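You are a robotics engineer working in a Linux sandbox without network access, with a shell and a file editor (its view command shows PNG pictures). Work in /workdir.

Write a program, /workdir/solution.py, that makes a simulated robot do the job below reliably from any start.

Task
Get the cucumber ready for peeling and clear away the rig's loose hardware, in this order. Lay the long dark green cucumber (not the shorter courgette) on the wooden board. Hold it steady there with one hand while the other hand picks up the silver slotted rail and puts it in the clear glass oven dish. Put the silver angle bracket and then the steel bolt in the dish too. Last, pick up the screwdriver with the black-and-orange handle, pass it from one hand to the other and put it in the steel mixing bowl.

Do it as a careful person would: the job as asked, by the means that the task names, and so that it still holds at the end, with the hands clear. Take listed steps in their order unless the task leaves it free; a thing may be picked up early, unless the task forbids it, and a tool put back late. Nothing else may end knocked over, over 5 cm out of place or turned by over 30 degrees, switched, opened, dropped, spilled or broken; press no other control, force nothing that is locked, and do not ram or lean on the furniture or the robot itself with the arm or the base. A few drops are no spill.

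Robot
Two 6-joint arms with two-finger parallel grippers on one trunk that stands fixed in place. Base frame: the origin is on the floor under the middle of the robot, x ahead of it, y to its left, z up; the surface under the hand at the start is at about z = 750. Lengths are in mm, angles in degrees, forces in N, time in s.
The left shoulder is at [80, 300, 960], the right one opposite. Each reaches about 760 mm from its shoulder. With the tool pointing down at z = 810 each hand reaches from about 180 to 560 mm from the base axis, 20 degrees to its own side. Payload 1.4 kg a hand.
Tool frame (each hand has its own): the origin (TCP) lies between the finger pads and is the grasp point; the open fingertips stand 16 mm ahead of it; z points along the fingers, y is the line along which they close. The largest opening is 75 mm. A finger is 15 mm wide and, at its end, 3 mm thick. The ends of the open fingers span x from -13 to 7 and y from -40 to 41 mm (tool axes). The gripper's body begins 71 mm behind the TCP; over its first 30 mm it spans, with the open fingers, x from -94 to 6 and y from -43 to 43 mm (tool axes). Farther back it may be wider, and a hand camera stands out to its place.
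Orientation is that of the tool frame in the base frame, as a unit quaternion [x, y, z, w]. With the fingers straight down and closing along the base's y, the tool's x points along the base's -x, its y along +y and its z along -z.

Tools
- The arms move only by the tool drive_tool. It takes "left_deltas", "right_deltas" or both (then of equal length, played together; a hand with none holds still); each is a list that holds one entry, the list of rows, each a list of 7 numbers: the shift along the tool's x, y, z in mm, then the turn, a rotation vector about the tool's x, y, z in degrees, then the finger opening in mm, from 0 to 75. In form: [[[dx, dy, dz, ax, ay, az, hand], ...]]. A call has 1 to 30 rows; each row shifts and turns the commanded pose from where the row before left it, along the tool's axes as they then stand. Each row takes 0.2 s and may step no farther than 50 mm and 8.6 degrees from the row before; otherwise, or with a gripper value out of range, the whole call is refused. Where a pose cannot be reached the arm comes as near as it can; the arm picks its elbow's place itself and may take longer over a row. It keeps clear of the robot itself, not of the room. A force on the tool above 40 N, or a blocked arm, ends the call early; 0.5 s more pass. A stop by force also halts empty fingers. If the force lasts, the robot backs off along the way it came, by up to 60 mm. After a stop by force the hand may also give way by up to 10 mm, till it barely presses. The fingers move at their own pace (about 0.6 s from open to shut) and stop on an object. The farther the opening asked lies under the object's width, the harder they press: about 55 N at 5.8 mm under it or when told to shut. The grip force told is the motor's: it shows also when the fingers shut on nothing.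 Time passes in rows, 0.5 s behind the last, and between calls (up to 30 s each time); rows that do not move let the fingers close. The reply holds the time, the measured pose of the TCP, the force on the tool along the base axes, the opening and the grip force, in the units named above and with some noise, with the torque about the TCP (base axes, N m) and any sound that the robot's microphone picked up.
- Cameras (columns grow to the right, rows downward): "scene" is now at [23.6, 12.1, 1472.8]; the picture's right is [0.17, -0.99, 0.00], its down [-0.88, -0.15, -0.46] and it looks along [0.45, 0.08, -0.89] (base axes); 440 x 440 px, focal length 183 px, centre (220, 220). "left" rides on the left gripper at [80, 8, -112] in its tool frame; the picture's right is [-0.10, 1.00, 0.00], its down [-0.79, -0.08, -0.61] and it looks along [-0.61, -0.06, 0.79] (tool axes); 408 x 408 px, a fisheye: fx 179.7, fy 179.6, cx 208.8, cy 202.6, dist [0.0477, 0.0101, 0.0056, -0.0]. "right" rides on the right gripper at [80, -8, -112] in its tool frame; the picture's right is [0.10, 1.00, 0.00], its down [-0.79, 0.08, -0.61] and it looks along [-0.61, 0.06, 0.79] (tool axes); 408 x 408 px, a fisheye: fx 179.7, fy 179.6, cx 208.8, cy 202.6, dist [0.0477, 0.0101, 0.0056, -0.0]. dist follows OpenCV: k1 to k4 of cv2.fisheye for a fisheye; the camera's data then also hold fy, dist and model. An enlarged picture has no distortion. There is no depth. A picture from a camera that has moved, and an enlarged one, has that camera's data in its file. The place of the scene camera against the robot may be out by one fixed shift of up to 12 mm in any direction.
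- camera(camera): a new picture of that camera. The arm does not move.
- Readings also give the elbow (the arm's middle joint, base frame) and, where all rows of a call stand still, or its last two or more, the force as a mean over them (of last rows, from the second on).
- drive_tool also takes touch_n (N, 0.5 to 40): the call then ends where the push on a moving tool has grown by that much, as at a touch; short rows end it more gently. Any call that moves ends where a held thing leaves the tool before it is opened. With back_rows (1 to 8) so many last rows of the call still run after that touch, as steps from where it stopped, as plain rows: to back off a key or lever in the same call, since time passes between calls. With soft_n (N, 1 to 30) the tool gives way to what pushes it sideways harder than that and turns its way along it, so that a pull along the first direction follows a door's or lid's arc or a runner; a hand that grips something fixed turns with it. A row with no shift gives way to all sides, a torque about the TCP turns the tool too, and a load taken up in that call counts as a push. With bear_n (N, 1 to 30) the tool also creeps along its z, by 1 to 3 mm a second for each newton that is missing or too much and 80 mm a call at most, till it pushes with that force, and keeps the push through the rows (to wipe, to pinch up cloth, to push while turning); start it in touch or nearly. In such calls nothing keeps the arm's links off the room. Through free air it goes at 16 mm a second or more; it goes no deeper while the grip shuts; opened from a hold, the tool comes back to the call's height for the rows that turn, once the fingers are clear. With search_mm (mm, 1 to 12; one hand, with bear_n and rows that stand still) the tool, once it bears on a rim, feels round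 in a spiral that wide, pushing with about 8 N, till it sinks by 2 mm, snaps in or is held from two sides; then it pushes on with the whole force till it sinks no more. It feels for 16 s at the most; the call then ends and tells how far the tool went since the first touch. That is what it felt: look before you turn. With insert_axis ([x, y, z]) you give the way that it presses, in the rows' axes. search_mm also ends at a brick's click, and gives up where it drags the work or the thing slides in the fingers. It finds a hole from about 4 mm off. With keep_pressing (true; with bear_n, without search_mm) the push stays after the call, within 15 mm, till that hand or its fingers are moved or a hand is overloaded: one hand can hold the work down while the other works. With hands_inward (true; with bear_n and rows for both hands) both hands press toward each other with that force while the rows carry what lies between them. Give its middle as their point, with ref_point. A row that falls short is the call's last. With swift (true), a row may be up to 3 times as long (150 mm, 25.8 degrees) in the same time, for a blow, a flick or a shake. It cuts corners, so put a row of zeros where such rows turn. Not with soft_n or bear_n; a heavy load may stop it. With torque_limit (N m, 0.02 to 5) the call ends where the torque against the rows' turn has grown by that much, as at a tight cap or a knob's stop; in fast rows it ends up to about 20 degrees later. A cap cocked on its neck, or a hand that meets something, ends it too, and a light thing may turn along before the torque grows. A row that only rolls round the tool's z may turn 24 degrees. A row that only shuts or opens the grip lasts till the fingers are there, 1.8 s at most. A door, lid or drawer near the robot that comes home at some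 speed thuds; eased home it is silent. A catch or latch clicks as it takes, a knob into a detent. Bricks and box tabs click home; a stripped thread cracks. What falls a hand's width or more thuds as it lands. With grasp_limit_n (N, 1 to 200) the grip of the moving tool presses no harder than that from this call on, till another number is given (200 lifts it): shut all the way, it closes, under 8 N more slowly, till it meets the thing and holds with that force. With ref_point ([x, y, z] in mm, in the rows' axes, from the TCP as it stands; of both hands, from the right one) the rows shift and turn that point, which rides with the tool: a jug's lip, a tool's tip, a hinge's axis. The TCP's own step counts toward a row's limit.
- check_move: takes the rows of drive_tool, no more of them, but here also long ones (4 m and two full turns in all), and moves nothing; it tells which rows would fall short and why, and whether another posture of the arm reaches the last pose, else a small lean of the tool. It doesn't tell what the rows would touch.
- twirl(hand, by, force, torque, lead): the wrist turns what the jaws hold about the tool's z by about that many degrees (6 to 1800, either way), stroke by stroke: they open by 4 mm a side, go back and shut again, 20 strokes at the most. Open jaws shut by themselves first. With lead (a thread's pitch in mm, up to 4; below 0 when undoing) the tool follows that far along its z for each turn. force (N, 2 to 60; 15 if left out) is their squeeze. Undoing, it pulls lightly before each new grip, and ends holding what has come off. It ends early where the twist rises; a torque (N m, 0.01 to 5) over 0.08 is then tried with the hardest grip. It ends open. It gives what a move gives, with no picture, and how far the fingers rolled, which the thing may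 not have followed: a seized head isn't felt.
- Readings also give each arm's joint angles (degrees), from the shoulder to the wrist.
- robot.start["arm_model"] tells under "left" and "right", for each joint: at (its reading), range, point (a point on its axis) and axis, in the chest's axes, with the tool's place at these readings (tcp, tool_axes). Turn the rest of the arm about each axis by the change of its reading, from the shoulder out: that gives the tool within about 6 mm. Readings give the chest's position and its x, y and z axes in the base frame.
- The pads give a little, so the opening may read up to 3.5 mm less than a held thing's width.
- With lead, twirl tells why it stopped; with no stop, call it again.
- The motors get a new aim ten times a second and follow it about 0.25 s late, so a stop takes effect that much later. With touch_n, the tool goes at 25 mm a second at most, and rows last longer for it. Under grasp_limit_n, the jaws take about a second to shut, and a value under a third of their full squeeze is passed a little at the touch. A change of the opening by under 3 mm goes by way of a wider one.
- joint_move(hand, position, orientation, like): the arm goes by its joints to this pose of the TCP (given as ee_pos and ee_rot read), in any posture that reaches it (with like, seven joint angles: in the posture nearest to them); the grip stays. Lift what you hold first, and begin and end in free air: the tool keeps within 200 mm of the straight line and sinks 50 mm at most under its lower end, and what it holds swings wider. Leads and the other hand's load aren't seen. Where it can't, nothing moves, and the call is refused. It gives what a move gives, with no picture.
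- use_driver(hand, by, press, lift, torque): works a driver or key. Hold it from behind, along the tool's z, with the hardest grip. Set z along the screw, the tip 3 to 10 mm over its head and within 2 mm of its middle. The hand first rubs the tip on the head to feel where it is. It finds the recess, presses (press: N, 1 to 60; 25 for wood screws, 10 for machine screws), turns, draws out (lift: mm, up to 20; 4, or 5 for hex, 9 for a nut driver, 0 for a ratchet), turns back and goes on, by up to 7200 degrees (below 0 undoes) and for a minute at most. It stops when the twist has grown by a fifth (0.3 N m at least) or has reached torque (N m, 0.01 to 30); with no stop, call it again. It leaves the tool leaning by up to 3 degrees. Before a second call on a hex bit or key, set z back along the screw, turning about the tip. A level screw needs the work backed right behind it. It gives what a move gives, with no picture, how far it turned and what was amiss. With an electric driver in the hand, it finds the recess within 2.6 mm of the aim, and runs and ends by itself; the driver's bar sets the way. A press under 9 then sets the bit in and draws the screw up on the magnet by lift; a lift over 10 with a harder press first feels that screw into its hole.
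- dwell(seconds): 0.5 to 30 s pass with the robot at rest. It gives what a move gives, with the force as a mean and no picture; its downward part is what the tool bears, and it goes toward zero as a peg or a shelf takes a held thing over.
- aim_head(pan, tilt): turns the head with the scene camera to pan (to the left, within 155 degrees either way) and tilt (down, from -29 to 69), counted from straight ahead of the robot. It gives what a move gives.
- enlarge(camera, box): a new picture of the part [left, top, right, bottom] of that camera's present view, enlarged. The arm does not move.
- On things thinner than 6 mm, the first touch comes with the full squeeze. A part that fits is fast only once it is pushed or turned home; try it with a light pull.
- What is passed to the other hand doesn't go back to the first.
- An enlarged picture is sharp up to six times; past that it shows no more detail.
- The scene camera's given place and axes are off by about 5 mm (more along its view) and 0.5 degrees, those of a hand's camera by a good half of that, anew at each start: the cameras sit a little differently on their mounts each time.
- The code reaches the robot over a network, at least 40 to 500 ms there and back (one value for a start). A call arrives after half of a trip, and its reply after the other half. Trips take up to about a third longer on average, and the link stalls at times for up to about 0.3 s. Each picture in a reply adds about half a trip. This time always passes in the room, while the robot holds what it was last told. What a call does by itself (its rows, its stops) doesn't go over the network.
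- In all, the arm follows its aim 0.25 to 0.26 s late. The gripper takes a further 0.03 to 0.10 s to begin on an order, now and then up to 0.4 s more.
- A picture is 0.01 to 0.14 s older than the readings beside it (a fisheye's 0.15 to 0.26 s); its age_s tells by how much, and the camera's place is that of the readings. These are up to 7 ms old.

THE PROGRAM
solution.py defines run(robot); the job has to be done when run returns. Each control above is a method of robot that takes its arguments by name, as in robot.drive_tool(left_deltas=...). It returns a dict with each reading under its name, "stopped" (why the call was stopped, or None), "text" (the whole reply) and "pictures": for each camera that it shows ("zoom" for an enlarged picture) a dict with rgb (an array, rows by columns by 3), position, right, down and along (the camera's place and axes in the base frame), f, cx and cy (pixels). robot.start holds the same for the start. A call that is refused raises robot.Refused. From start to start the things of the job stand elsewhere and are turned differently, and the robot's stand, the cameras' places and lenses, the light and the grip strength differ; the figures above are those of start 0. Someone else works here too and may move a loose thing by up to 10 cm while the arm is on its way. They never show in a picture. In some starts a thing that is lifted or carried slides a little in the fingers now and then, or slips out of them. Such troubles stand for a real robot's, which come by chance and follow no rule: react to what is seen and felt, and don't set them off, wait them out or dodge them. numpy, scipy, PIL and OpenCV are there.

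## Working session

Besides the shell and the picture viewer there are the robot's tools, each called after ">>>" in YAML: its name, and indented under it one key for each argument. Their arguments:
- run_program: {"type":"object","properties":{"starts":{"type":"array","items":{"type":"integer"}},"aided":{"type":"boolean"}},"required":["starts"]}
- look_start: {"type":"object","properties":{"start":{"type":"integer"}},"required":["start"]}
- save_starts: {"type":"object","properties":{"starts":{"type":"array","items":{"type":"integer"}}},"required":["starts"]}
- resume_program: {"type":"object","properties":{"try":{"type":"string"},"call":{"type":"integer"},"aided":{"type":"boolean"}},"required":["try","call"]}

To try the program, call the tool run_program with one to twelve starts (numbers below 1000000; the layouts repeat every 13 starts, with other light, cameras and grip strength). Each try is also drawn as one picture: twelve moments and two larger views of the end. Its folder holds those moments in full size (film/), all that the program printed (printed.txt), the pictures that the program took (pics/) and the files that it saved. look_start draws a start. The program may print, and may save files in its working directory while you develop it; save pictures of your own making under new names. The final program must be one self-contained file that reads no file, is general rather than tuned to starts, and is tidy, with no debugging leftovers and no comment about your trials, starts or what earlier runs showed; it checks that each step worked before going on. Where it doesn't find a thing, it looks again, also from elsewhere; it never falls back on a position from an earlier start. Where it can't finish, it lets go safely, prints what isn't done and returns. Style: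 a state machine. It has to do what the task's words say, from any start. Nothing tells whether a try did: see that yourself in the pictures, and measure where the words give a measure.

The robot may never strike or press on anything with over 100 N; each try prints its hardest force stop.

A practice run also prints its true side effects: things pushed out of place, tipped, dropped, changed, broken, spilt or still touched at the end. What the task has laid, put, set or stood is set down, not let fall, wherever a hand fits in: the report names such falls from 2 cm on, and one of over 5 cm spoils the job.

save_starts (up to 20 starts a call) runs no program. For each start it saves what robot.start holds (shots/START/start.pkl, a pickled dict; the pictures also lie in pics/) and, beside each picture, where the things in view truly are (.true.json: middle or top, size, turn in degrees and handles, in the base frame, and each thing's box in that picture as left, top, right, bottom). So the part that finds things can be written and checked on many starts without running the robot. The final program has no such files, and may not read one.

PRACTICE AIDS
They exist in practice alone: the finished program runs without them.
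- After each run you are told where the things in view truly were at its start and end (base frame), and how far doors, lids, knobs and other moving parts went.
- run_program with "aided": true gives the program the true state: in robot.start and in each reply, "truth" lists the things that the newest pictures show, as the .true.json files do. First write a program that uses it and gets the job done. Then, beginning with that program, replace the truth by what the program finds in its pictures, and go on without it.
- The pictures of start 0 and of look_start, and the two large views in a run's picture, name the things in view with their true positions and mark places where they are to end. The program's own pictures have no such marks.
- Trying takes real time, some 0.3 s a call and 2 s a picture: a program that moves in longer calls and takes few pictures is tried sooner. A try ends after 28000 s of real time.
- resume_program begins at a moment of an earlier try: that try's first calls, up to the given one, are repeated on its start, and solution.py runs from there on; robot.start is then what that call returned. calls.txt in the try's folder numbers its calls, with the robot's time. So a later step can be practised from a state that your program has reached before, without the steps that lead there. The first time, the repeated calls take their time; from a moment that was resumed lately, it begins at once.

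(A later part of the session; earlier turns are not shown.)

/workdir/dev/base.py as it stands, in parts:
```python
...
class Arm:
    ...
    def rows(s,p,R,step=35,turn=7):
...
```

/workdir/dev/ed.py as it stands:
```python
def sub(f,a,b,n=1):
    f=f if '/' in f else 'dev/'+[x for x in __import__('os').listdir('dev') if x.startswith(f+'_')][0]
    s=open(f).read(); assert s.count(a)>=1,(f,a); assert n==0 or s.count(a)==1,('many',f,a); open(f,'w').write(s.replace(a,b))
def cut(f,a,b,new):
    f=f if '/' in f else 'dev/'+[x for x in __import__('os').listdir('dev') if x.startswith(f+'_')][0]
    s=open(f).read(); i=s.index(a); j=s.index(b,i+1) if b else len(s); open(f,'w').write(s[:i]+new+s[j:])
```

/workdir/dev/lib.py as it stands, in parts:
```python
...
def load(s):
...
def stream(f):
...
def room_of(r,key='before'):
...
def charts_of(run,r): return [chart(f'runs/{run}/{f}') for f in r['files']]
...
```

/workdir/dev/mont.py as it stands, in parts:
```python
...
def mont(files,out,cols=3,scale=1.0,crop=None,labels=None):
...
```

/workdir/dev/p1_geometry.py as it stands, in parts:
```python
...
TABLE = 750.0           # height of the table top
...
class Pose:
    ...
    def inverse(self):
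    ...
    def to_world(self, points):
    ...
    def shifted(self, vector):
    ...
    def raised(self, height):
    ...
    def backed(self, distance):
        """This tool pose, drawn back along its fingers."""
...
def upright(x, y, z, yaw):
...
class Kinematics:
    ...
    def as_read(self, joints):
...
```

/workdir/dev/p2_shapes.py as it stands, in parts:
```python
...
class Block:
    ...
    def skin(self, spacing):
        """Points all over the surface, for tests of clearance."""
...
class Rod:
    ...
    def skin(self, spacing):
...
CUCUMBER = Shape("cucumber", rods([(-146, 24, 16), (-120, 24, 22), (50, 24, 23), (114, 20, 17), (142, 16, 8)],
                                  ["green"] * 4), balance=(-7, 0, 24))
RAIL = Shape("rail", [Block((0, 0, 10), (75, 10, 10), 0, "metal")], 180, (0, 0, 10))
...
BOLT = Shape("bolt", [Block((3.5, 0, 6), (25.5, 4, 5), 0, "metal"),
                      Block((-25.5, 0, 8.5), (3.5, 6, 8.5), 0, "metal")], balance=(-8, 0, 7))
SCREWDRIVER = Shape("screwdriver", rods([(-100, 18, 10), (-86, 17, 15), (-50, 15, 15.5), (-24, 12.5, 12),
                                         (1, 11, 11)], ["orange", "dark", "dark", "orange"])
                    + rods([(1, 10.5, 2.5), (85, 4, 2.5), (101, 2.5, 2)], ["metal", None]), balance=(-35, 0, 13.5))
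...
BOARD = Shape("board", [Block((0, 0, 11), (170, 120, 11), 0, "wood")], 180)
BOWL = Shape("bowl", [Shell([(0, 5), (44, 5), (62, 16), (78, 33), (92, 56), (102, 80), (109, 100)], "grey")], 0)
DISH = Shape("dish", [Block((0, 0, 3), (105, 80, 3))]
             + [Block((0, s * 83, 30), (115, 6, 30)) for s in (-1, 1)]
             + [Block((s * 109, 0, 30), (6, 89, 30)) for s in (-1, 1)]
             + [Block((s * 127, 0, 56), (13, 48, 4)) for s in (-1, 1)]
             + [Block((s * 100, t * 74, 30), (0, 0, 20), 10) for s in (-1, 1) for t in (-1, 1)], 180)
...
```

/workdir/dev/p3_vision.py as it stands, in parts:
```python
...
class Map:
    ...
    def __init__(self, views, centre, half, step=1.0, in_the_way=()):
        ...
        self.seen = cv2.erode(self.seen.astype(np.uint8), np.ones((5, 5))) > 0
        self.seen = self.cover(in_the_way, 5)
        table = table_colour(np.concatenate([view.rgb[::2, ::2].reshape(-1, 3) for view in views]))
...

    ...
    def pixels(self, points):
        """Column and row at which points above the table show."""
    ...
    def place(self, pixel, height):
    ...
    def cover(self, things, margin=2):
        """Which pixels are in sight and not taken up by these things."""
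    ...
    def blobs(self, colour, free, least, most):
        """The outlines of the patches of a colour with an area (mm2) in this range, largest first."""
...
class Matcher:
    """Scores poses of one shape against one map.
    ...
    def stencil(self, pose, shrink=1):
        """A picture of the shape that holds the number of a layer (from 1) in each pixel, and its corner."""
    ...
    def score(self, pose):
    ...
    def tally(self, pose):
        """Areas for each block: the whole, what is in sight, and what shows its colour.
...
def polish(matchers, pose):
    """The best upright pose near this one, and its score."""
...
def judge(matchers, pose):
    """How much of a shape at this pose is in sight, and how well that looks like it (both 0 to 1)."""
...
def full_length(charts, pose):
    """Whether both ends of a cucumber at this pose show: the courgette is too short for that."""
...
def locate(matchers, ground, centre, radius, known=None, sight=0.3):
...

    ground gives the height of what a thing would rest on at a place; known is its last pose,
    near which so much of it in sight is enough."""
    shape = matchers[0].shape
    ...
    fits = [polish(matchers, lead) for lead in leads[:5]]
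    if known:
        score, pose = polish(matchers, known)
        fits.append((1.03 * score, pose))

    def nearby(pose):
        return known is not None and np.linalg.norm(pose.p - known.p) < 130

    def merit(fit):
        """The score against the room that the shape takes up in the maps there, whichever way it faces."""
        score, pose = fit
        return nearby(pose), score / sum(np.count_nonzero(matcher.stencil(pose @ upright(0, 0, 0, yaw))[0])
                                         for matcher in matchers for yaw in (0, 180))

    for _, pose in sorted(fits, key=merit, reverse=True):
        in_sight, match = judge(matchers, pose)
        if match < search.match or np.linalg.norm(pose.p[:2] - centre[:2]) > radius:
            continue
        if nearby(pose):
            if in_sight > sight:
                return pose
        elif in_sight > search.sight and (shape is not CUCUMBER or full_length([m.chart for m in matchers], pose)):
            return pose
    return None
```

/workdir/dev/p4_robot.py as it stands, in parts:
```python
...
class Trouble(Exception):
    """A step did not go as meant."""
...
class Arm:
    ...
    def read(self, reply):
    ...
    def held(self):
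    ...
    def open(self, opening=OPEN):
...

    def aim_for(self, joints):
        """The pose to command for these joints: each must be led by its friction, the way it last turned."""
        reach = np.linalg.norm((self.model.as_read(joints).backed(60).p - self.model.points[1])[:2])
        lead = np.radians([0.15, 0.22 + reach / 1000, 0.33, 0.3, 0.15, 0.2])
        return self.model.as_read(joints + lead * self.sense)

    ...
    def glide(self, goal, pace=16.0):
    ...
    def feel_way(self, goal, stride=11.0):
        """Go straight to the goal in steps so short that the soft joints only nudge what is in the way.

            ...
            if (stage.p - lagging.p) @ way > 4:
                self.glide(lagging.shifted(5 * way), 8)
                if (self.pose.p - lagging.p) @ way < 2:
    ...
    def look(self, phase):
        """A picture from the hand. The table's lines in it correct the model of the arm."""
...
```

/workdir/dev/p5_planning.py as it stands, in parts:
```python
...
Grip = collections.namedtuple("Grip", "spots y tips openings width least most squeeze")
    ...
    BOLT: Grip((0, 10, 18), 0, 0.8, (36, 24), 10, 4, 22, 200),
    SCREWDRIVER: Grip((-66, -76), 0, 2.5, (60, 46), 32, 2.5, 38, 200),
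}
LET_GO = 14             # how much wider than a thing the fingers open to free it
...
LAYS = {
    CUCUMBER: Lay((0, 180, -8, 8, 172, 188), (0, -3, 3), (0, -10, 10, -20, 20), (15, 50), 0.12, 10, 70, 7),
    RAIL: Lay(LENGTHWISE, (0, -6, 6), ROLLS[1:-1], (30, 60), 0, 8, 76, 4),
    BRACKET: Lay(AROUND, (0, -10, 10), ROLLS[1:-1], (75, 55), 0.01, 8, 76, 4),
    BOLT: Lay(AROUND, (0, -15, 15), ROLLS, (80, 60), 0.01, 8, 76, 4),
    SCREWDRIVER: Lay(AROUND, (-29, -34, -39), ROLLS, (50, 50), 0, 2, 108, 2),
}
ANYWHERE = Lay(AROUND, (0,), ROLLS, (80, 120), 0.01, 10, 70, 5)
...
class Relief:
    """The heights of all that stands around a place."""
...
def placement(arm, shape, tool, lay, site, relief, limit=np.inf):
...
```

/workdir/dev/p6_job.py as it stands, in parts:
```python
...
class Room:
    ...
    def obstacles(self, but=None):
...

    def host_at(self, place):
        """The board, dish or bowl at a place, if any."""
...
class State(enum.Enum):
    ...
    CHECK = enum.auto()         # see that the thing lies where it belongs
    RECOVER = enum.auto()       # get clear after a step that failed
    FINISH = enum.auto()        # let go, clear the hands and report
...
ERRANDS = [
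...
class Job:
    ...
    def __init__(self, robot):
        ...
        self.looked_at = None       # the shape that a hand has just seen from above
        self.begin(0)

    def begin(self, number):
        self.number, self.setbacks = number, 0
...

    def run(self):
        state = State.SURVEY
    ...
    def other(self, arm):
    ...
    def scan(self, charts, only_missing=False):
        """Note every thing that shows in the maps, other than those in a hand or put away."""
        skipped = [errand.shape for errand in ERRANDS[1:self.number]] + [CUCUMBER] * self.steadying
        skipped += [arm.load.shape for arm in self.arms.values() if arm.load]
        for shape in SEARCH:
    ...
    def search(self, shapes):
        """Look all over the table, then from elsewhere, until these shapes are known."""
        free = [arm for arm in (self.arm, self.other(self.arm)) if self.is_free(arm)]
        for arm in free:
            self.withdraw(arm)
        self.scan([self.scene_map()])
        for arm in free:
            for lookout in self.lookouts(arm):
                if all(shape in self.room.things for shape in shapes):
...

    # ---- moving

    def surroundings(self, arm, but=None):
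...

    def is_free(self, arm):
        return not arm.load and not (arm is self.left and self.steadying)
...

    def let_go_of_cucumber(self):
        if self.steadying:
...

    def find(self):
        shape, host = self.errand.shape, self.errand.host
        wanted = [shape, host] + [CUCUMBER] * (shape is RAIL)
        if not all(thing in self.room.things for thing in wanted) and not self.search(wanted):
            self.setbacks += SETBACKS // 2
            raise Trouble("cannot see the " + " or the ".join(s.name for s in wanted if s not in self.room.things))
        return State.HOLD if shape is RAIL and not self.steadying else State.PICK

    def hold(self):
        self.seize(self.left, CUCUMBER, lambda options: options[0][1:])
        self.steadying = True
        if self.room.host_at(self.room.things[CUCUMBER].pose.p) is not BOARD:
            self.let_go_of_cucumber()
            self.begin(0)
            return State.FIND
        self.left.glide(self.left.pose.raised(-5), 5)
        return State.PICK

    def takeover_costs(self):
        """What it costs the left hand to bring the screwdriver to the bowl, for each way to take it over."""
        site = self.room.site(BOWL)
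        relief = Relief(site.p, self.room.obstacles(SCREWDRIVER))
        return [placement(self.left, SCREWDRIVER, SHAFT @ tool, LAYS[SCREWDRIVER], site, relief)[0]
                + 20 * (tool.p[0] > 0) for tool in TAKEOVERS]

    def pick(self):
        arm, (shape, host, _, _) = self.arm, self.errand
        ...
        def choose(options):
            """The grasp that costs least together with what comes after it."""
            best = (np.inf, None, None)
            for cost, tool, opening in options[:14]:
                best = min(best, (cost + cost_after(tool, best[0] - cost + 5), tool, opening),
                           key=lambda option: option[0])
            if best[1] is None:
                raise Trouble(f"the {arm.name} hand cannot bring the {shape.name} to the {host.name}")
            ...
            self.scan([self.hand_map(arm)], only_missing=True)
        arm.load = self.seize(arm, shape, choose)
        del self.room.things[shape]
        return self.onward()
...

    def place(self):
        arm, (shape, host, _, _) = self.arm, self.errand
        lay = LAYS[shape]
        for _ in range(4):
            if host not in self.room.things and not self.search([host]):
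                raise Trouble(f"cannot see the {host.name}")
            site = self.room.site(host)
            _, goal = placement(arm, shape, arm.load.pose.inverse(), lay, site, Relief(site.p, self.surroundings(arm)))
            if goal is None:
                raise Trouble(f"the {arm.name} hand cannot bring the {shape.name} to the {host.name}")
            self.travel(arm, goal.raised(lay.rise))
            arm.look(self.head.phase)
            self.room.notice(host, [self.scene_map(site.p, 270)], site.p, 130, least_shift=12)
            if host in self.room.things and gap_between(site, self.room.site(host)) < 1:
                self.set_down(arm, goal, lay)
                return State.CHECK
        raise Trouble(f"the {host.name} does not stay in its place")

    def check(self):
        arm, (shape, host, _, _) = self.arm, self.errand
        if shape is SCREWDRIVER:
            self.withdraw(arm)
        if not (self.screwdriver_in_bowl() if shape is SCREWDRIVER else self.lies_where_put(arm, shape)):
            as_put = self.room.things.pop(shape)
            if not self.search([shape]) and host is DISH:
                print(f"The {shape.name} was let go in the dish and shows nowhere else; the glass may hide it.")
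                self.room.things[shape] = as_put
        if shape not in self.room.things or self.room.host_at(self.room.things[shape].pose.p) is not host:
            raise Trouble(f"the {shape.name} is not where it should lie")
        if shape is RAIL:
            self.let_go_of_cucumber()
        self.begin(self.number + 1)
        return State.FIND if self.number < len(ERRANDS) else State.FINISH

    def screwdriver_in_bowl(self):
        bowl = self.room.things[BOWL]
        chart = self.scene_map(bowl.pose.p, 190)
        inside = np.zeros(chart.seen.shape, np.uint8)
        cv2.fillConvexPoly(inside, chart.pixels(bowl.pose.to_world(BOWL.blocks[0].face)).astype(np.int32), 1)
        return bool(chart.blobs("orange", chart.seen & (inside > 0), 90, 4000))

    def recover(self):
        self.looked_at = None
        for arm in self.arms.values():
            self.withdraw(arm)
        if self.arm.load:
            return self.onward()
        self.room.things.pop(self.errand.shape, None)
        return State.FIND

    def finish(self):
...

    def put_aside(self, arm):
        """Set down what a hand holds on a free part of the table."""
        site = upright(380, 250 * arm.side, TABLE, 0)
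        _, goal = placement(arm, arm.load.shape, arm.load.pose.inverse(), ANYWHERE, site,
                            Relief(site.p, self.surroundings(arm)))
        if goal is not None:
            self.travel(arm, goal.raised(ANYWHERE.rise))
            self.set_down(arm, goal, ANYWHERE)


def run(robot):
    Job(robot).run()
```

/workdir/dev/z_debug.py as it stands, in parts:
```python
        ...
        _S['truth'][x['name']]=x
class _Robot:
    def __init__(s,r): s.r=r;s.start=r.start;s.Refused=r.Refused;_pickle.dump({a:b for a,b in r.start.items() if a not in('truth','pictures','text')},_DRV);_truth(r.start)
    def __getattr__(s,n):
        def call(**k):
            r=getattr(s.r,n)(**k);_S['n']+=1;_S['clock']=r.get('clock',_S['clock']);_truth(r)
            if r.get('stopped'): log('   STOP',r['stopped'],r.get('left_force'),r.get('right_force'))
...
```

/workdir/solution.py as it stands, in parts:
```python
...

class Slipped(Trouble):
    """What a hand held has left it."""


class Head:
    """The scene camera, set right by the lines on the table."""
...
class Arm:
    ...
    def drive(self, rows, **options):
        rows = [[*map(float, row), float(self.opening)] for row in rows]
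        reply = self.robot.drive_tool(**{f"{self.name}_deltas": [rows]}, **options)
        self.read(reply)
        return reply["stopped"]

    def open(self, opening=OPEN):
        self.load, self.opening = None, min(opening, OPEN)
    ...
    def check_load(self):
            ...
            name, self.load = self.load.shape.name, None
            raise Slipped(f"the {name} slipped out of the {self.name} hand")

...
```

```bash
cd /workdir && dev/L 012_start13 150 172 "glide\|grip\|feel" | cut -c1-120 | head -16; echo; dev/L 012_start18 222 250 "glide\|grip\|feel" | cut -c1-120 | head -22; echo; dev/L 012_start19 250 275 "notice" | cut -c1-120
```

```text
[150] right look [0 0 0] [0 0 0] 
[151] notice bracket True [655 -306 756] -174 v0.58 m0.97 err [1 -1 0] yaw 2 tilt 0/0
[151] == FIND bolt
[151] == PICK bolt
[152] TRUTH moved bolt [341.0, -147.0, 759.0] -> [276.0, -173.0, 759.0] -146.0 0
[152] right travel [350 -144 837] lean36 yaw34 err [0.3 1.4 -1 ] q [27 5 141 -2 85 -9]
[154] right look [3.3 -2.1 -1.7] [-0.4 -0.3 -0.2] 
[155] notice bolt True [276 -177 750] -142 v0.79 m0.69 err [2 2 -0] yaw 4 tilt 0/0
[156] right travel [276 -177 838] lean12 yaw38 err [0.1 -1.1 0.2] q [29 3 135 29 86 -11]
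[158] right look [0.8 1 0.1] [0 -0.1 -0.1] 
[159] notice bolt True [193 -274 750] -78 v0.48 m0.99 err [79 -103 -0] yaw 68 tilt 0/0
[159] !! TROUBLE the right hand cannot get at the bolt
[159] == RECOVER bolt
[159] left travel [300 320 960] lean0 yaw-0 err [0.9 -1.2 0.5] q [-6 4 105 71 87 -5]
[160] right travel [230 -450 950] lean0 yaw-0 err [0.9 3.1 2 ] q [-34 -3 114 69 89 -37]
[160] == FIND bolt

[229] == CHECK bolt
[230] right look [-0.2 -0.8 -0.4] [-0.1 0.1 -0.1] 
[231] notice bolt True [704 -377 756] 71 v0.87 m0.80 err [-5 22 -0] yaw 12 tilt 0/0
[231] == FIND screwdriver
[231] == PICK screwdriver
[231] !! TROUBLE the right hand cannot get at the screwdriver
[231] == RECOVER screwdriver
[231] left travel [300 320 960] lean0 yaw-0 err [-0.2 0.4 -0.3] q [-6 2 107 70 89 -5]
[232] right travel [230 -450 950] lean0 yaw-0 err [0.7 -0.6 0.6] q [-35 -4 115 67 90 -33]
[232] == FIND screwdriver
[232] right travel [230 -450 950] lean0 yaw-0 err [0.7 -0.6 0.6] q [-35 -4 115 67 90 -33]
[232] left travel [300 320 960] lean0 yaw-0 err [-0.2 0.4 -0.3] q [-6 2 107 70 89 -5]
[239] notice dish True [665 -362 750] -94 v0.91 m0.89 err [-3 -3 0] yaw -2 tilt 0/0
[239] notice gourd False [397 -565 750] 152 v0.29 m0.87 err [-15 3 6] yaw 1 tilt 4/0
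[239] notice cucumber True [474 -30 772] -0 v1.00 m0.94 err [1 0 0] yaw -0 tilt 0/0
[239] notice screwdriver True [455 -385 750] -180 v0.98 m0.83 err [-1 0 1] yaw 0 tilt 0/0
[239] left travel [300 320 960] lean0 yaw-0 err [-0.2 0.4 -0.3] q [-6 2 107 70 89 -5]
[239] == PICK screwdriver
[240] right travel [531 -384 840] lean24 yaw0 err [0.4 -0.3 -0.3] q [-11 37 88 29 85 -8]
[242] right look [0.7 0 1.3] [-0 -0 0] 
[243] notice screwdriver True [454 -383 750] -180 v0.87 m0.89 err [-0 -1 1] yaw 0 tilt 0/0

[250] right travel [230 -450 950] lean0 yaw-0 err [1.7 -1 -0.6] q [-34 1 111 71 89 -33]
[250] == PLACE screwdriver
[253] left travel [670 290 916] lean31 yaw-94 err [1.2 -1.1 3.1] q [6 54 47 48 92 -90]
[254] left look [-0.3 1.4 -2 ] [-0 0.3 0.1] held err [1 -5 7] yaw 1 tilt 140/45
[255] set_down [670 290 808] lean31 yaw-94 low 759.3
[264] left glide [670 290 820] err [2.4 -0.7 3.5] 0.9 F [-2.1, 0.1, 0.5]
[264] left feel [670 290 820] left 0.0 err [2.4 -0.7 3.5]
[265] left glide [670 290 820] err [1.8 -0.1 2.1] 0.4 F [-5.6, 0.6, 1.3]
[266] left glide [670 290 820] err [1.2 -0.5 1.1] 0.3 F [-0.7, 0.6, 1.7]
[267] left glide [670 290 806] err [2.3 0.4 5.3] 0.8 F [0.3, -0.1, 2.7]
[268] TRUTH moved steel mixing bowl [662.0, 256.0, 804.0] -> [661.0, 249.0, 800.0] 91.0 0
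[268] left grip 40 -> 40.0 0.1
[269] left glide [670 290 824] err [-2.6 0.8 -8.9] 1.1 F [0.1, 0.9, -2.6]
[270] left glide [668 291 908] err [0 -0.7 2.2] 0.3 F [-1.1, 0.7, -1.7]
[271] left grip 75 -> 74.9 0.0
[271] == CHECK screwdriver
[272] left travel [300 320 960] lean0 yaw-0 err [0.2 -0.4 -0.4] q [-2 3 106 71 92 -5]
[273] == FINISH screwdriver
[273] left travel [300 320 960] lean0 yaw-0 err [0.2 -0.4 -0.4] q [-2 3 106 71 92 -5]
[273] right travel [230 -450 950] lean0 yaw-0 err [1.7 -1 -0.6] q [-34 1 111 71 89 -33]
[273] END
```

```bash
cd /workdir && grep "notice screwdriver\|notice gourd\|notice bolt" runs/012_start18/log.txt | sed 's/ [0-9]*s cpu[0-9]*\]/]/; s/  */ /g; s/\. / /g' | head -12; ls runs/012_start13/m159*; python -c "
import sys;sys.path.insert(0,'dev')
from mont import mont
import glob
mont(glob.glob('runs/012_start13/m159*')+[sorted(glob.glob('runs/012_start18/m231*'))[0]],'view/a.png',2,1.3)"
```

```text
[20] notice gourd NONE
[20] notice screwdriver True [ 454 -384 750.] -180 v0.99 m0.88 err [-0 0 1.] yaw 0 tilt 0/0
[20] notice bolt True [ 426 -220 750.] -14 v1.00 m0.76 err [ 0 1 -0.] yaw 1 tilt 0/0
[20] notice gourd NONE
[78] notice gourd True [ 397 -565 750.] 152 v0.45 m0.97 err [-15 3 6.] yaw 1 tilt 4/0
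[82] notice screwdriver True [ 457 -386 750.] 180 v0.72 m0.79 err [-3 1 1.] yaw -0 tilt 0/0
[82] notice bolt True [ 425 -222 750.] -18 v1.00 m0.75 err [ 0 -2 -0.] yaw -2 tilt 0/0
[122] notice screwdriver True [ 456 -384 750.] 180 v0.79 m0.82 err [-2 0 1.] yaw -0 tilt 0/0
[160] notice bolt True [ 426 -218 750.] -16 v1.00 m0.66 err [ 0 2 -0.] yaw -0 tilt 0/0
[178] notice bolt True [ 359 -255 750.] -40 v1.00 m0.64 err [-2 1 -0.] yaw 3 tilt 0/0
[182] notice bolt True [ 360 -257 750.] -43 v1.00 m0.67 err [ 0 1 -0.] yaw 0 tilt 0/0
[231] notice bolt True [ 704 -377 756.] 71 v0.87 m0.80 err [-5 22 -0.] yaw 12 tilt 0/0
runs/012_start13/m159_bolt.jpg
```

View /workdir/view/a.png

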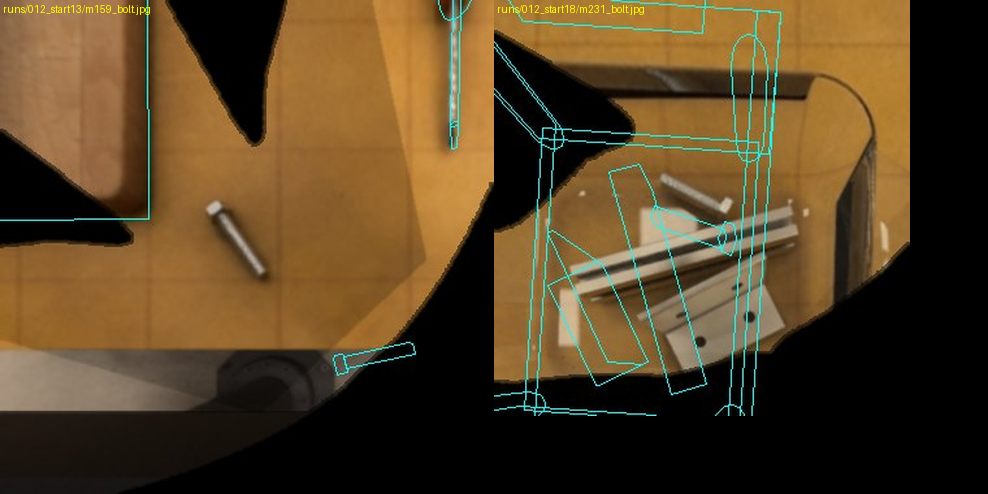

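```bash
cd /workdir && grep -H "notice dish" runs/01[012]*/log.txt | sed 's/runs.//; s/.log.txt:/ /; s/ [0-9]*s cpu[0-9]*\]/]/; s/  */ /g; s/\. / /g; s/notice dish//; s/tilt.*//' | awk '{v=0;for(i=1;i<=NF;i++){if($i~/^m0/)m=substr($i,2);if($i=="yaw")y=$(i+1)} if(m<0.72||y>3||y<-3||/False|NONE/)print}' | cut -c1-110; dev/L 012_start18 194 231 "glide\|grip" | cut -c1-120
```

```text
011_start7 [91]  True [ 657 -278 750.] 93 v0.72 m0.62 err [3 2 0.] yaw -0 
012_start18 [202]  True [ 673 -337 750.] 175 v0.66 m0.85 err [ -3 -29 0.] yaw 87 
012_start18 [210]  True [ 673 -336 750.] -4 v0.55 m0.84 err [ 3 29 0.] yaw 88 
012_start18 [215]  True [ 673 -336 750.] -4 v0.61 m0.76 err [ 3 29 0.] yaw 88 
012_start7 [181]  True [ 663 -253 750.] -178 v0.74 m0.76 err [ -4 -28 0.] yaw 89 
[194] descend True [360 -257 767] lean0 yaw-43 at [0 0 17] err [0 1 -0] yaw 0 tilt 0/0
[195] right look [-0 -0.4 0.1] [0 -0.1 -0 ] 
[197] == PLACE bolt
[200] right travel [708 -301 856] lean39 yaw-93 err [-0.7 0.5 -1.2] q [-0 60 53 30 103 85]
[201] right look [-1.5 1.4 -0.7] [-0 0.1 0.3] held err [1 0 0] yaw 0 tilt 39/39
[202] notice dish True [673 -337 750] 175 v0.66 m0.85 err [-3 -29 0] yaw 87 tilt 0/0
[204] right travel [624 -372 863] lean23 yaw40 err [-0.1 0.1 3.4] q [-3 58 47 51 93 -39]
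[205] right look [-0.4 -1.3 -0 ] [-0.2 0.1 -0.2] held err [1 1 -1] yaw 1 tilt 22/23
[206] notice dish True [664 -361 750] 86 v0.71 m0.95 err [4 4 0] yaw -2 tilt 0/0
[208] right travel [708 -301 856] lean39 yaw-94 err [-2.6 -0.2 -7.3] q [-0 60 52 31 104 86]
[209] right look [-0.4 -0.6 0.1] [-0 -0 -0] held err [0 0 0] yaw 1 tilt 39/38
[210] notice dish True [673 -336 750] -4 v0.55 m0.84 err [3 29 0] yaw 88 tilt 0/0
[213] right travel [718 -376 864] lean47 yaw56 err [0.9 1.7 -3.8] q [0 65 46 22 103 -53]
[214] right look [-0.4 -1.5 -0.5] [-0 0.1 -0.2] held err [1 1 0] yaw 1 tilt 41/47
[215] notice dish True [673 -336 750] -4 v0.61 m0.76 err [3 29 0] yaw 88 tilt 0/0
[215] set_down [718 -376 788] lean47 yaw56 low 765.0
[224] right feel [718 -376 800] left 0.0 err [-0.2 0.3 -0.4]
[229] == CHECK bolt
[230] right look [-0.2 -0.8 -0.4] [-0.1 0.1 -0.1] 
[231] notice bolt True [704 -377 756] 71 v0.87 m0.80 err [-5 22 -0] yaw 12 tilt 0/0
[231] == FIND screwdriver
[231] == PICK screwdriver
[231] !! TROUBLE the right hand cannot get at the screwdriver
[231] == RECOVER screwdriver
[231] left travel [300 320 960] lean0 yaw-0 err [-0.2 0.4 -0.3] q [-6 2 107 70 89 -5]
```

```bash
cd /workdir && cat > dev/d4.py <<'E'
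from lib import *
run='012_start13';r=[r for r in stream(f'runs/{run}/notices.pkl') if r['n']==159 and r['shape']=='bolt'][0]
room=room_of(r);ch=charts_of(run,r)[0];m=Matcher(ch,BOLT,room.obstacles(BOLT));P=room_of(r,'after').things[BOLT].pose
print(P.p,m.tally(P),m.score(P),ch.seen.shape,m.stencil(P)[1]);Q=polish([m],room.things[BOLT].pose);print(Q[0],m.tally(Q[1]))
for run,n in(('012_start18',202),('012_start18',210),('012_start7',181),('011_start7',91)):
    r=[r for r in stream(f'runs/{run}/notices.pkl') if r['n']==n and r['shape']=='dish'][0]
    room=room_of(r);ch=charts_of(run,r)[0];m=Matcher(ch,DISH,room.obstacles(DISH));s,Q=polish([m],room.things[DISH].pose)
    print(run,n,round(s),np.round(judge([m],Q),2)*100,gap_between(Q,room.things[DISH].pose,DISH.reach),round(m.score(room_of(r,'after').things[DISH].pose)))
E
python dev/d4.py; python dev/S.py 012_start18:202:dish:230 012_start7:181:dish:230 >/dev/null
```

```text
[ 192.5 -274.3  750. ] [[ 518.  184.  182.]
 [ 126.  126.  126.]
 [1369.  639.   58.]
 [1369.  639.  395.]] 320.73937606811523 (380, 380) [49 81]
305.3145680427551 [[ 506.  506.  364.]
 [ 116.  116.   91.]
 [1704. 1704.    0.]
 [1704. 1704. 1704.]]
012_start18 202 956 [47. 86.] 4.515597967047085 1083
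012_start18 210 933 [45. 89.] 6.750000000000046 1068
012_start7 181 781 [39. 86.] 3.3408307824964822 952
011_start7 91 1048 [72. 64.] 3.7278261745995707 983
```

View /workdir/view/a.png

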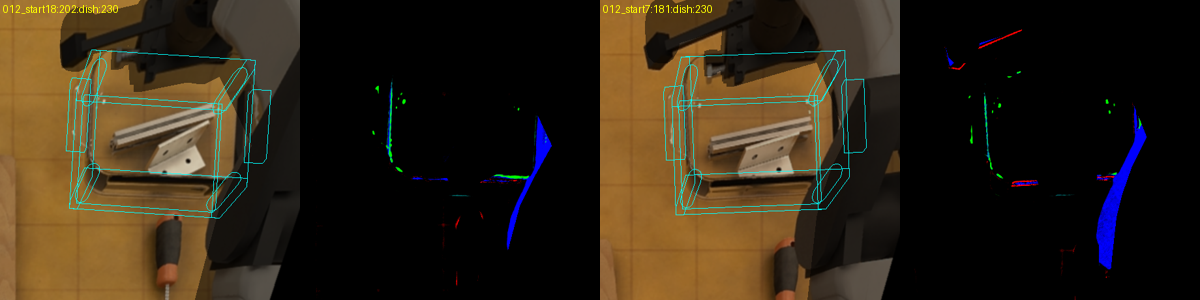

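```bash
cd /workdir && python - <<'E'
exec(open('dev/ed.py').read())
# --- vision
sub('p3','self.seen = self.cover(in_the_way, 5)','self.seen = self.cover(in_the_way, 12)')
cut('p3','    if known:\n        score, pose = polish',None,'''    if known:
        score, pose = polish(matchers, known)
        fits.append((1.03 * score, pose))

    def nearby(pose):
        return known is not None and np.linalg.norm(pose.p - known.p) < 130

    def in_place(pose):
        return nearby(pose) and np.linalg.norm(pose.p - known.p) < 40 and abs(pose.R[:, 0] @ known.R[:, 0]) > 0.9

    def merit(fit):
        """The score against the room that the shape takes up in the maps there, whichever way it faces."""
        score, pose = fit
        room = sum(np.count_nonzero(matcher.stencil(pose @ upright(0, 0, 0, yaw))[0])
                   for matcher in matchers for yaw in (0, 180))
        return nearby(pose), (1.35 if in_place(pose) else 1) * score / room

    for _, pose in sorted(fits, key=merit, reverse=True):
        in_sight, match = judge(matchers, pose)
        enough = sight if in_place(pose) else min(2 * sight, search.sight) if nearby(pose) else search.sight
        if match < search.match or in_sight < enough or np.linalg.norm(pose.p[:2] - centre[:2]) > radius:
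            continue
        if shape is not CUCUMBER or nearby(pose) or full_length([matcher.chart for matcher in matchers], pose):
            return pose
    return None
''')
sub('p3','''known is its last pose,
    near which so much of it in sight is enough."""''','''known is its last pose,
    at which so much of it in sight is enough."""''')
# --- arm
sub('p4','''    def aim_for(self, joints):
        """The pose to command for these joints: each must be led by its friction, the way it last turned."""
        reach = np.linalg.norm((self.model.as_read(joints).backed(60).p - self.model.points[1])[:2])
        lead = np.radians([0.15, 0.22 + reach / 1000, 0.33, 0.3, 0.15, 0.2])
''','''    def reach(self, joints):
        """How far out from the shoulder the hand's weight hangs; the arm is the softer and stickier for it."""
        return np.linalg.norm((self.model.as_read(joints).backed(60).p - self.model.points[1])[:2])

    def aim_for(self, joints):
        """The pose to command for these joints: each must be led by its friction, the way it last turned."""
        lead = np.radians([0.15, 0.22 + self.reach(joints) / 1000, 0.33, 0.3, 0.15, 0.2])
''')
sub('p4','self.glide(lagging.shifted(5 * way), 8)','self.glide(lagging.shifted(max(5, self.reach(self.joints) ** 2 / 45000) * way), 8)')
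# --- planning
sub('p5','Grip((-66, -76), 0, 2.5','Grip((-66, -76, -14), 0, 2.5')
sub('p5','(50, 50), 0, 2, 108, 2)','(50, 50), 0, 2, 108, -3)')
# --- job
sub('p6','''    RECOVER = enum.auto() ''','''    REVIEW = enum.auto()        # see that the cucumber still lies on the board
    RECOVER = enum.auto() ''')
cut('p6','        self.begin(0)\n\n    def begin','    def run(self)','''        self.fell_in_dish = False   # whether the thing in hand was lost over the dish
        self.begin(ERRANDS)

    def begin(self, errands):
        """Take up the first of the errands that are left. Returns the state to go on with."""
        self.errands, self.setbacks, self.fell_in_dish = errands, 0, False
        if not errands:
            return State.REVIEW
        self.errand = errands[0]
        self.arm = self.arms[self.errand.hand]
        return State.FIND

    def tick_off(self):
        if self.errand.shape is RAIL:
            self.let_go_of_cucumber()
        return self.begin(self.errands[1:])

''')
sub('p6','''        skipped = [errand.shape for errand in ERRANDS[1:self.number]] + [CUCUMBER] * self.steadying
''','''        skipped = [errand.shape for errand in ERRANDS[1:] if errand not in self.errands] + [CUCUMBER] * self.steadying
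''')
sub('p6','''        free = [arm for arm in (self.arm, self.other(self.arm)) if self.is_free(arm)]
        for arm in free:
            self.withdraw(arm)
        self.scan([self.scene_map()])
        for arm in free:
''','''        arms = (self.arm, self.other(self.arm))
        for arm in arms:
            self.withdraw(arm)
        self.scan([self.scene_map()])
        for arm in (arm for arm in arms if not arm.load and not self.is_steadying(arm)):
''')
cut('p6','    def is_free(self','    def let_go_of_cucumber','''    def is_steadying(self, arm):
        return arm is self.left and self.steadying

    def withdraw(self, arm):
        """Take a hand out of the way, with its load, unless it is holding the cucumber down."""
        if not self.is_steadying(arm):
            if arm.opening == 0 and not arm.load:
                arm.open(arm.width + LET_GO)
            self.travel(arm, PARKED[arm.name])

''')
sub('p6','''    def host_at(self, place):''','''    def lies_at(self, shape, host):
        return shape in self.things and self.host_at(self.things[shape].pose.p) is host

    def host_at(self, place):''')
cut('p6','    def find(self):','    def takeover_costs','''    def find(self):
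        shape, host = self.errand.shape, self.errand.host
        if shape is SCREWDRIVER and self.arm is self.left and self.screwdriver_in_bowl():
            return self.tick_off()
        wanted = [shape, host] + [CUCUMBER] * (shape is RAIL)
        if not all(thing in self.room.things for thing in wanted) and not self.search(wanted):
            if self.fell_in_dish and host in self.room.things:
                print(f"The {shape.name} fell over the dish and shows nowhere else; the glass may hide it.")
                return self.tick_off()
            self.setbacks += SETBACKS // 2
            raise Trouble("cannot see the " + " or the ".join(s.name for s in wanted if s not in self.room.things))
        # What has fallen into its place is taken up and set down properly, if the hand can get at it.
        if self.setbacks > 1 and self.room.lies_at(shape, host):
            return self.tick_off()
        return State.HOLD if shape is RAIL and not self.steadying else State.PICK

    def hold(self):
        self.seize(self.left, CUCUMBER, lambda options: options[0][1:])
        self.steadying = True
        if not self.room.lies_at(CUCUMBER, BOARD):
            self.let_go_of_cucumber()
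            return self.begin(ERRANDS)
        self.left.glide(self.left.pose.raised(-5), 5)
        return State.PICK

''')
sub('p6','''            best = (np.inf, None, None)
            for cost, tool, opening in options[:14]:
''','''            best = (np.inf, None, None)
            if takeovers:
                options = [option for option in options if option[1].p[0] < -50]    # the collar must stay free
            for cost, tool, opening in options[:14]:
''')
sub('p6','''        arm.load = self.seize(arm, shape, choose)
''','''        arm.load, self.fell_in_dish = self.seize(arm, shape, choose), False
''')
cut('p6','    def place(self):',None,'''    def place(self):
        arm, (shape, host, _, _) = self.arm, self.errand
        lay = LAYS[shape]
        if host is DISH:        # after a setback, leave room for a thing that has slid in the fingers
            lay = lay._replace(gap=lay.gap + 4 * min(self.setbacks, 3))
        for _ in range(4):
            if host not in self.room.things and not self.search([host]):
                raise Trouble(f"cannot see the {host.name}")
            site = self.room.site(host)
            _, goal = placement(arm, shape, arm.load.pose.inverse(), lay, site, Relief(site.p, self.surroundings(arm)))
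            if goal is None:
                raise Trouble(f"the {arm.name} hand cannot bring the {shape.name} to the {host.name}")
            self.travel(arm, goal.raised(lay.rise))
            arm.look(self.head.phase)
            self.room.notice(host, [self.scene_map(site.p, 270)], site.p, 130, least_shift=12)
            if host in self.room.things and gap_between(site, self.room.site(host)) < 1:
                self.set_down(arm, goal, lay)
                return State.CHECK
            self.search([host])     # it seems to have been moved, but the arm hides much of it
        raise Trouble(f"the {host.name} does not stay in its place")

    def check(self):
        arm, (shape, host, _, _) = self.arm, self.errand
        if shape is SCREWDRIVER:
            if not self.screwdriver_in_bowl():
                raise Trouble("the screwdriver does not show in the bowl")
            return self.tick_off()
        if not self.lies_where_put(arm, shape):
            as_put = self.room.things.pop(shape)
            if not self.search([shape]) and host is DISH:
                print(f"The {shape.name} was let go in the dish and shows nowhere else; the glass may hide it.")
                self.room.things[shape] = as_put
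        if not self.room.lies_at(shape, host):
            raise Trouble(f"the {shape.name} is not where it should lie")
        return self.tick_off()

    def review(self):
        self.begin(ERRANDS[:1])
        self.setbacks = SETBACKS // 2
        self.room.things.pop(CUCUMBER, None)
        if not self.search([CUCUMBER, BOARD]) or not self.room.lies_at(CUCUMBER, BOARD):
            return State.FIND
        self.errands = []
        return State.FINISH

    def recover(self):
        arm, self.looked_at = self.arm, None
        if not arm.load and arm.opening == 0 and not self.is_steadying(arm):
            # The fingers are shut on nothing: what they have lost may lie right below them.
            self.fell_in_dish |= self.errand.host is DISH is self.room.host_at(arm.pose.p)
            arm.open(arm.width + LET_GO)
            if arm.pose.p[2] < TABLE + 110:
                arm.glide(arm.pose.raised(TABLE + 120 - arm.pose.p[2]))
        for each in (self.other(arm), arm):
            self.withdraw(each)
        if arm.load:
            return self.onward()
        self.room.things.pop(self.errand.shape, None)
        return State.FIND

    def finish(self):
        for arm in self.arms.values():
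            if arm.load:
                self.put_aside(arm)
        with contextlib.suppress(Trouble):
            self.let_go_of_cucumber()
        for arm in self.arms.values():
            with contextlib.suppress(Trouble):
                self.withdraw(arm)
        for errand in self.errands:
            print(f"Not done: {errand.text}.")
        if not self.errands:
            print("The job is done.")
        return State.DONE


def run(robot):
    Job(robot).run()
''')
sub('p6','''    # ---- moving
''','''    def screwdriver_in_bowl(self):
        """Whether the orange of its handle shows within the bowl's rim, from the head or else from above."""
        self.withdraw(self.left)
        if BOWL not in self.room.things:
            return False
        bowl = self.room.things[BOWL]

        def shows_in(chart):
            inside = np.zeros(chart.seen.shape, np.uint8)
            cv2.fillConvexPoly(inside, chart.pixels(bowl.pose.to_world(BOWL.blocks[0].face)).astype(np.int32), 1)
            return bool(chart.blobs("orange", chart.seen & (inside > 0), 90, 4000))

        return shows_in(self.scene_map(bowl.pose.p, 190))

    # ---- moving
''')
sub('p6',"shows within the bowl's rim, from the head or else from above.","shows within the bowl's rim.")
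cut('p6',"        bowl = self.room.things[BOWL]\n\n        def shows_in","    # ---- moving",'''        bowl = self.room.things[BOWL].pose
        chart = self.scene_map(bowl.p, 190)
        inside = np.zeros(chart.seen.shape, np.uint8)
        cv2.fillConvexPoly(inside, chart.pixels(bowl.to_world(BOWL.blocks[0].face)).astype(np.int32), 1)
        return bool(chart.blobs("orange", chart.seen & (inside > 0), 90, 4000))

''')
sub('p6','''    def is_steadying(self''','''    def put_aside(self, arm):
        """Set down what a hand holds on a free part of the table, or else on whatever lies below it."""
        with contextlib.suppress(Trouble):
            site = upright(380, 250 * arm.side, TABLE, 0)
            _, goal = placement(arm, arm.load.shape, arm.load.pose.inverse(), ANYWHERE, site,
                                Relief(site.p, self.surroundings(arm)))
            if goal is not None:
                self.travel(arm, goal.raised(ANYWHERE.rise))
                self.set_down(arm, goal, ANYWHERE)
        with contextlib.suppress(Trouble):
            if arm.load:
                arm.feel_way(arm.pose.raised(TABLE - arm.held().skin()[:, 2].min()))
        if arm.load:
            arm.open(arm.width + LET_GO)

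    def is_steadying(self''')
E
grep -n "self.number\|is_free" dev/p6* dev/z_debug.py dev/fake.py; cat >> dev/z_debug.py <<'E'
E
OMP_NUM_THREADS=1 python dev/R.py dish '012_start[17][8]*' 230 | cut -c1-200;OMP_NUM_THREADS=1 python dev/R.py dish '012_start7' 230 | cut -c1-200; OMP_NUM_THREADS=1 python dev/R.py bolt '012*' 240 | cut -c1-170
```

```text
start18 20:3,3,-1 m87 | 100:3,3,-1 m89 | 139:3,3,-1 m93 | 202:3,3,-1 m82 | 206:4,4,-2 m95 | 210:4,4,-2 m92 | 215:29,-4,88 m76
start7 20:-3,-3,-0 m90 | 105:-3,-3,-0 m79 | 143:-3,-3,-0 m93 | 181:-3,-3,-0 m85 | 184:-3,-5,-1 m93 | 188:-3,-5,-1 m95
start12 20:1,1,2 m70 | 162:2,1,2 m76 | 194:2,2,2 m81
start13 20:0,0,179 m63 | 155:-2,-0,-176 m71 | 159:2,1,4 m74 | 167:3,-0,2 m67 | 171:1,0,4 m69 | 205:-52,-53,176 m92
start14 20:6,1,-176 m68 | 161:4,2,-178 m83 | 196:45,-10,166 m83
start15 20:3,1,1 m78 | 57:-0,1,-1 m90 | 77:1,4,6 m85 | 161:0,1,0 m72 | 180:2,-1,1 m75 | 213:1,-1,-2 m91
start16 20:1,-0,1 m79 | 80:1,-1,-1 m79 | 163:1,0,-0 m79 | 197:-5,2,2 m97
start17 20:1,-1,-2 m77 | 157:1,0,2 m80 | 193:3,-2,-0 m84
start18 20:0,1,1 m76 | 82:0,-2,-2 m75 | 160:0,2,-0 m66 | 178:-0,1,-1 m65 | 182:0,1,0 m67 | 231:-9,21,12 m80
start19 20:2,0,2 m78 | 75:2,-0,-0 m68 | 150:1,1,4 m78 | 184:1,-0,0 m75
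start20 20:-0,1,4 m69 | 79:1,-1,0 m75 | 160:1,1,0 m71 | 198:0,-0,-0 m83
start7 20:1,1,2 m73 | 85:2,-0,0 m67 | 163:1,1,-2 m67 | 202:-1,2,1 m88
```

```bash
cd /workdir && python - <<'E'
exec(open('dev/ed.py').read())
cut('p6','    def begin(self, errands)','    def tick_off','''    def begin(self, errands):
        """Take up the first of the errands that are left. Returns the state to go on with."""
        self.errands = errands
        if not errands:
            return State.REVIEW
        self.errand, self.setbacks, self.fell_in_dish = errands[0], 0, False
        self.arm = self.arms[self.errand.hand]
        return State.FIND

    def lay_cucumber_again(self):
        self.relapses += 1
        state = self.begin(ERRANDS[:1] + self.errands)
        return state if self.relapses <= 2 else State.FINISH

''')
sub('p6','''        self.begin(ERRANDS)

''','''        self.relapses = 0           # how often the cucumber was found off the board again
        self.begin(ERRANDS)

''')
sub('p6','            return self.begin(ERRANDS)\n','            return self.lay_cucumber_again()\n')
cut('p6','    def review(self)','    def recover','''    def review(self):
        self.room.things.pop(CUCUMBER, None)
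        self.search([CUCUMBER, BOARD])
        return State.FINISH if self.room.lies_at(CUCUMBER, BOARD) else self.lay_cucumber_again()

''')
sub('p4','''        reply = self.robot.drive_tool(**{f"{self.name}_deltas": [rows]}, **options)
''','''        try:
            reply = self.robot.drive_tool(**{f"{self.name}_deltas": [rows]}, **options)
        except self.robot.Refused as refusal:
            raise Trouble(f"a move of the {self.name} arm was refused: {refusal}") from refusal
''')
sub('p4','''class Slipped(Trouble):
    """What a hand held has left it."""


''','')
sub('p4','raise Slipped(','raise Trouble(')
sub('dev/z_debug.py',"            r=getattr(s.r,n)(**k);_S['n']+=1;","            r=(_DROP and n=='drive_tool' and _drop(s.r,k)) or getattr(s.r,n)(**k);_S['n']+=1;")
sub('dev/z_debug.py',"class _Robot:","""_DROP=False
def _drop(r,k):
    # fault injection for testing the recovery: let go once in mid-carry
    key=[x for x in k if x.endswith('_deltas')][0];arm=_S['job'].arms[key[:-7]];rows=k[key][0]
    if not arm.load or len(rows)<4 or not np.any(np.array(rows)[:,:6]): return None
    rng=_S.setdefault('rng',np.random.default_rng(int(r.start['pictures']['scene']['rgb'].sum())));tag=(arm.name,arm.load.shape.name)
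    left=_S.setdefault('drops',{});left[tag]=left.get(tag,int(rng.choice([0,1,1,2,3,99],p=[.15,.2,.2,.1,.05,.3])))-1
    if left[tag]!=-1: return None
    cut=int(len(rows)*rng.uniform(.3,1))+1;r.drive_tool(**{key:[rows[:cut]]});a=r.drive_tool(**{key:[[[0.]*6+[min(75.,arm.width+16)]]*3]})
    log('   TEXT DROP',tag,np.round(a[arm.name+'_ee_pos']));_S['n']+=2
    a=dict(r.drive_tool(**{key:[[[0.]*7]*3]}));a['stopped']='dropped for a test' if a[arm.name+'_width']<.5 else None
    if not a['stopped'] and cut<len(rows): _S['n']+=1;return r.drive_tool(**{key:[rows[cut:]]})
    return a
class _Robot:""")
E
cat > dev/build.sh <<'E'
#!/bin/sh
# build.sh [final|drop]
cd /workdir; cat dev/p[0-9]_*.py > solution.py; [ "$1" = final ] || cat dev/z_debug.py >> solution.py
[ "$1" = drop ] && sed -i 's/^_DROP=False/_DROP=True/' solution.py
python -c "import ast;ast.parse(open('solution.py').read())"
E
OMP_NUM_THREADS=1 timeout 550 python dev/fake.py 0 13 0 v | cut -c1-170
```

```text
0 L0  13s cucu 0/-1 rail 0/12 brac 1/15 bolt 8/16 meet30 [ 394. -100.  852.] hold-66 take-10 scre 6/38 | The job is done.
1 L1  16s cucu 0/-1 rail 3/5 brac 1/6 bolt 0/7 meet20 [ 392. -145.  851.] hold-66 take-10 scre 5/29 | The job is done.
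2 L2  11s cucu 0/-1 rail 4/8 brac 0/12 bolt 1/8 meet45 [339. -66. 851.] hold-66 take-10 scre 8/40 | The job is done.
3 L3  13s cucu 0/-1 rail 1/13 brac -0/7 bolt -0/5 meet35 [ 394. -100.  852.] hold-66 take-10 scre 8/40 | The job is done.
4 L4  10s cucu 0/-1 rail 3/5 brac 0/4 bolt 3/3 meet44 [324. 197. 850.] hold-76 take-10 scre 7/39 | The job is done.
5 L5  12s cucu 0/-1 rail 6/10 brac 0/8 bolt 3/3 meet32 [336. 140. 852.] hold-66 take-10 scre 7/39 | The job is done.
6 L6  14s cucu 0/-1 rail 5/8 brac -0/4 bolt 5/7 meet18 [467. 197. 852.] hold-66 take-10 scre 3/27 | The job is done.
7 L7  16s cucu 0/-1 rail 3/5 brac 3/7 bolt 0/8 meet18 [401. -68. 850.] hold-76 take-10 scre -1/23 | The job is done.
8 L8  9s cucu 0/-1 rail 3/5 brac -0/4 bolt 4/5 meet55 [392.  95. 851.] hold-66 take20 scre 5/29 | The job is done.
9 L9  17s cucu 0/-1 rail 6/9 brac 0/8 bolt 0/7 meet30 [ 394. -100.  852.] hold-66 take-10 scre 6/38 | The job is done.
10 L10  12s cucu 0/-1 rail 0/12 brac 0/12 bolt 5/7 meet19 [329. -69. 851.] hold-76 take-10 scre 6/29 | The job is done.
11 L11  17s cucu 0/-1 rail 1/2 brac 0/3 bolt 0/7 meet20 [403. 223. 851.] hold-76 take-10 scre -1/23 | The job is done.
12 L12  15s cucu 0/-1 rail 3/5 brac 1/6 bolt 0/7 meet17 [ 392. -145.  851.] hold-66 take-10 scre 3/27 | The job is done.
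13 of 13
```

```bash
cd /workdir && dev/build.sh drop && grep -c "^_DROP=True" solution.py
```

```text
1
```

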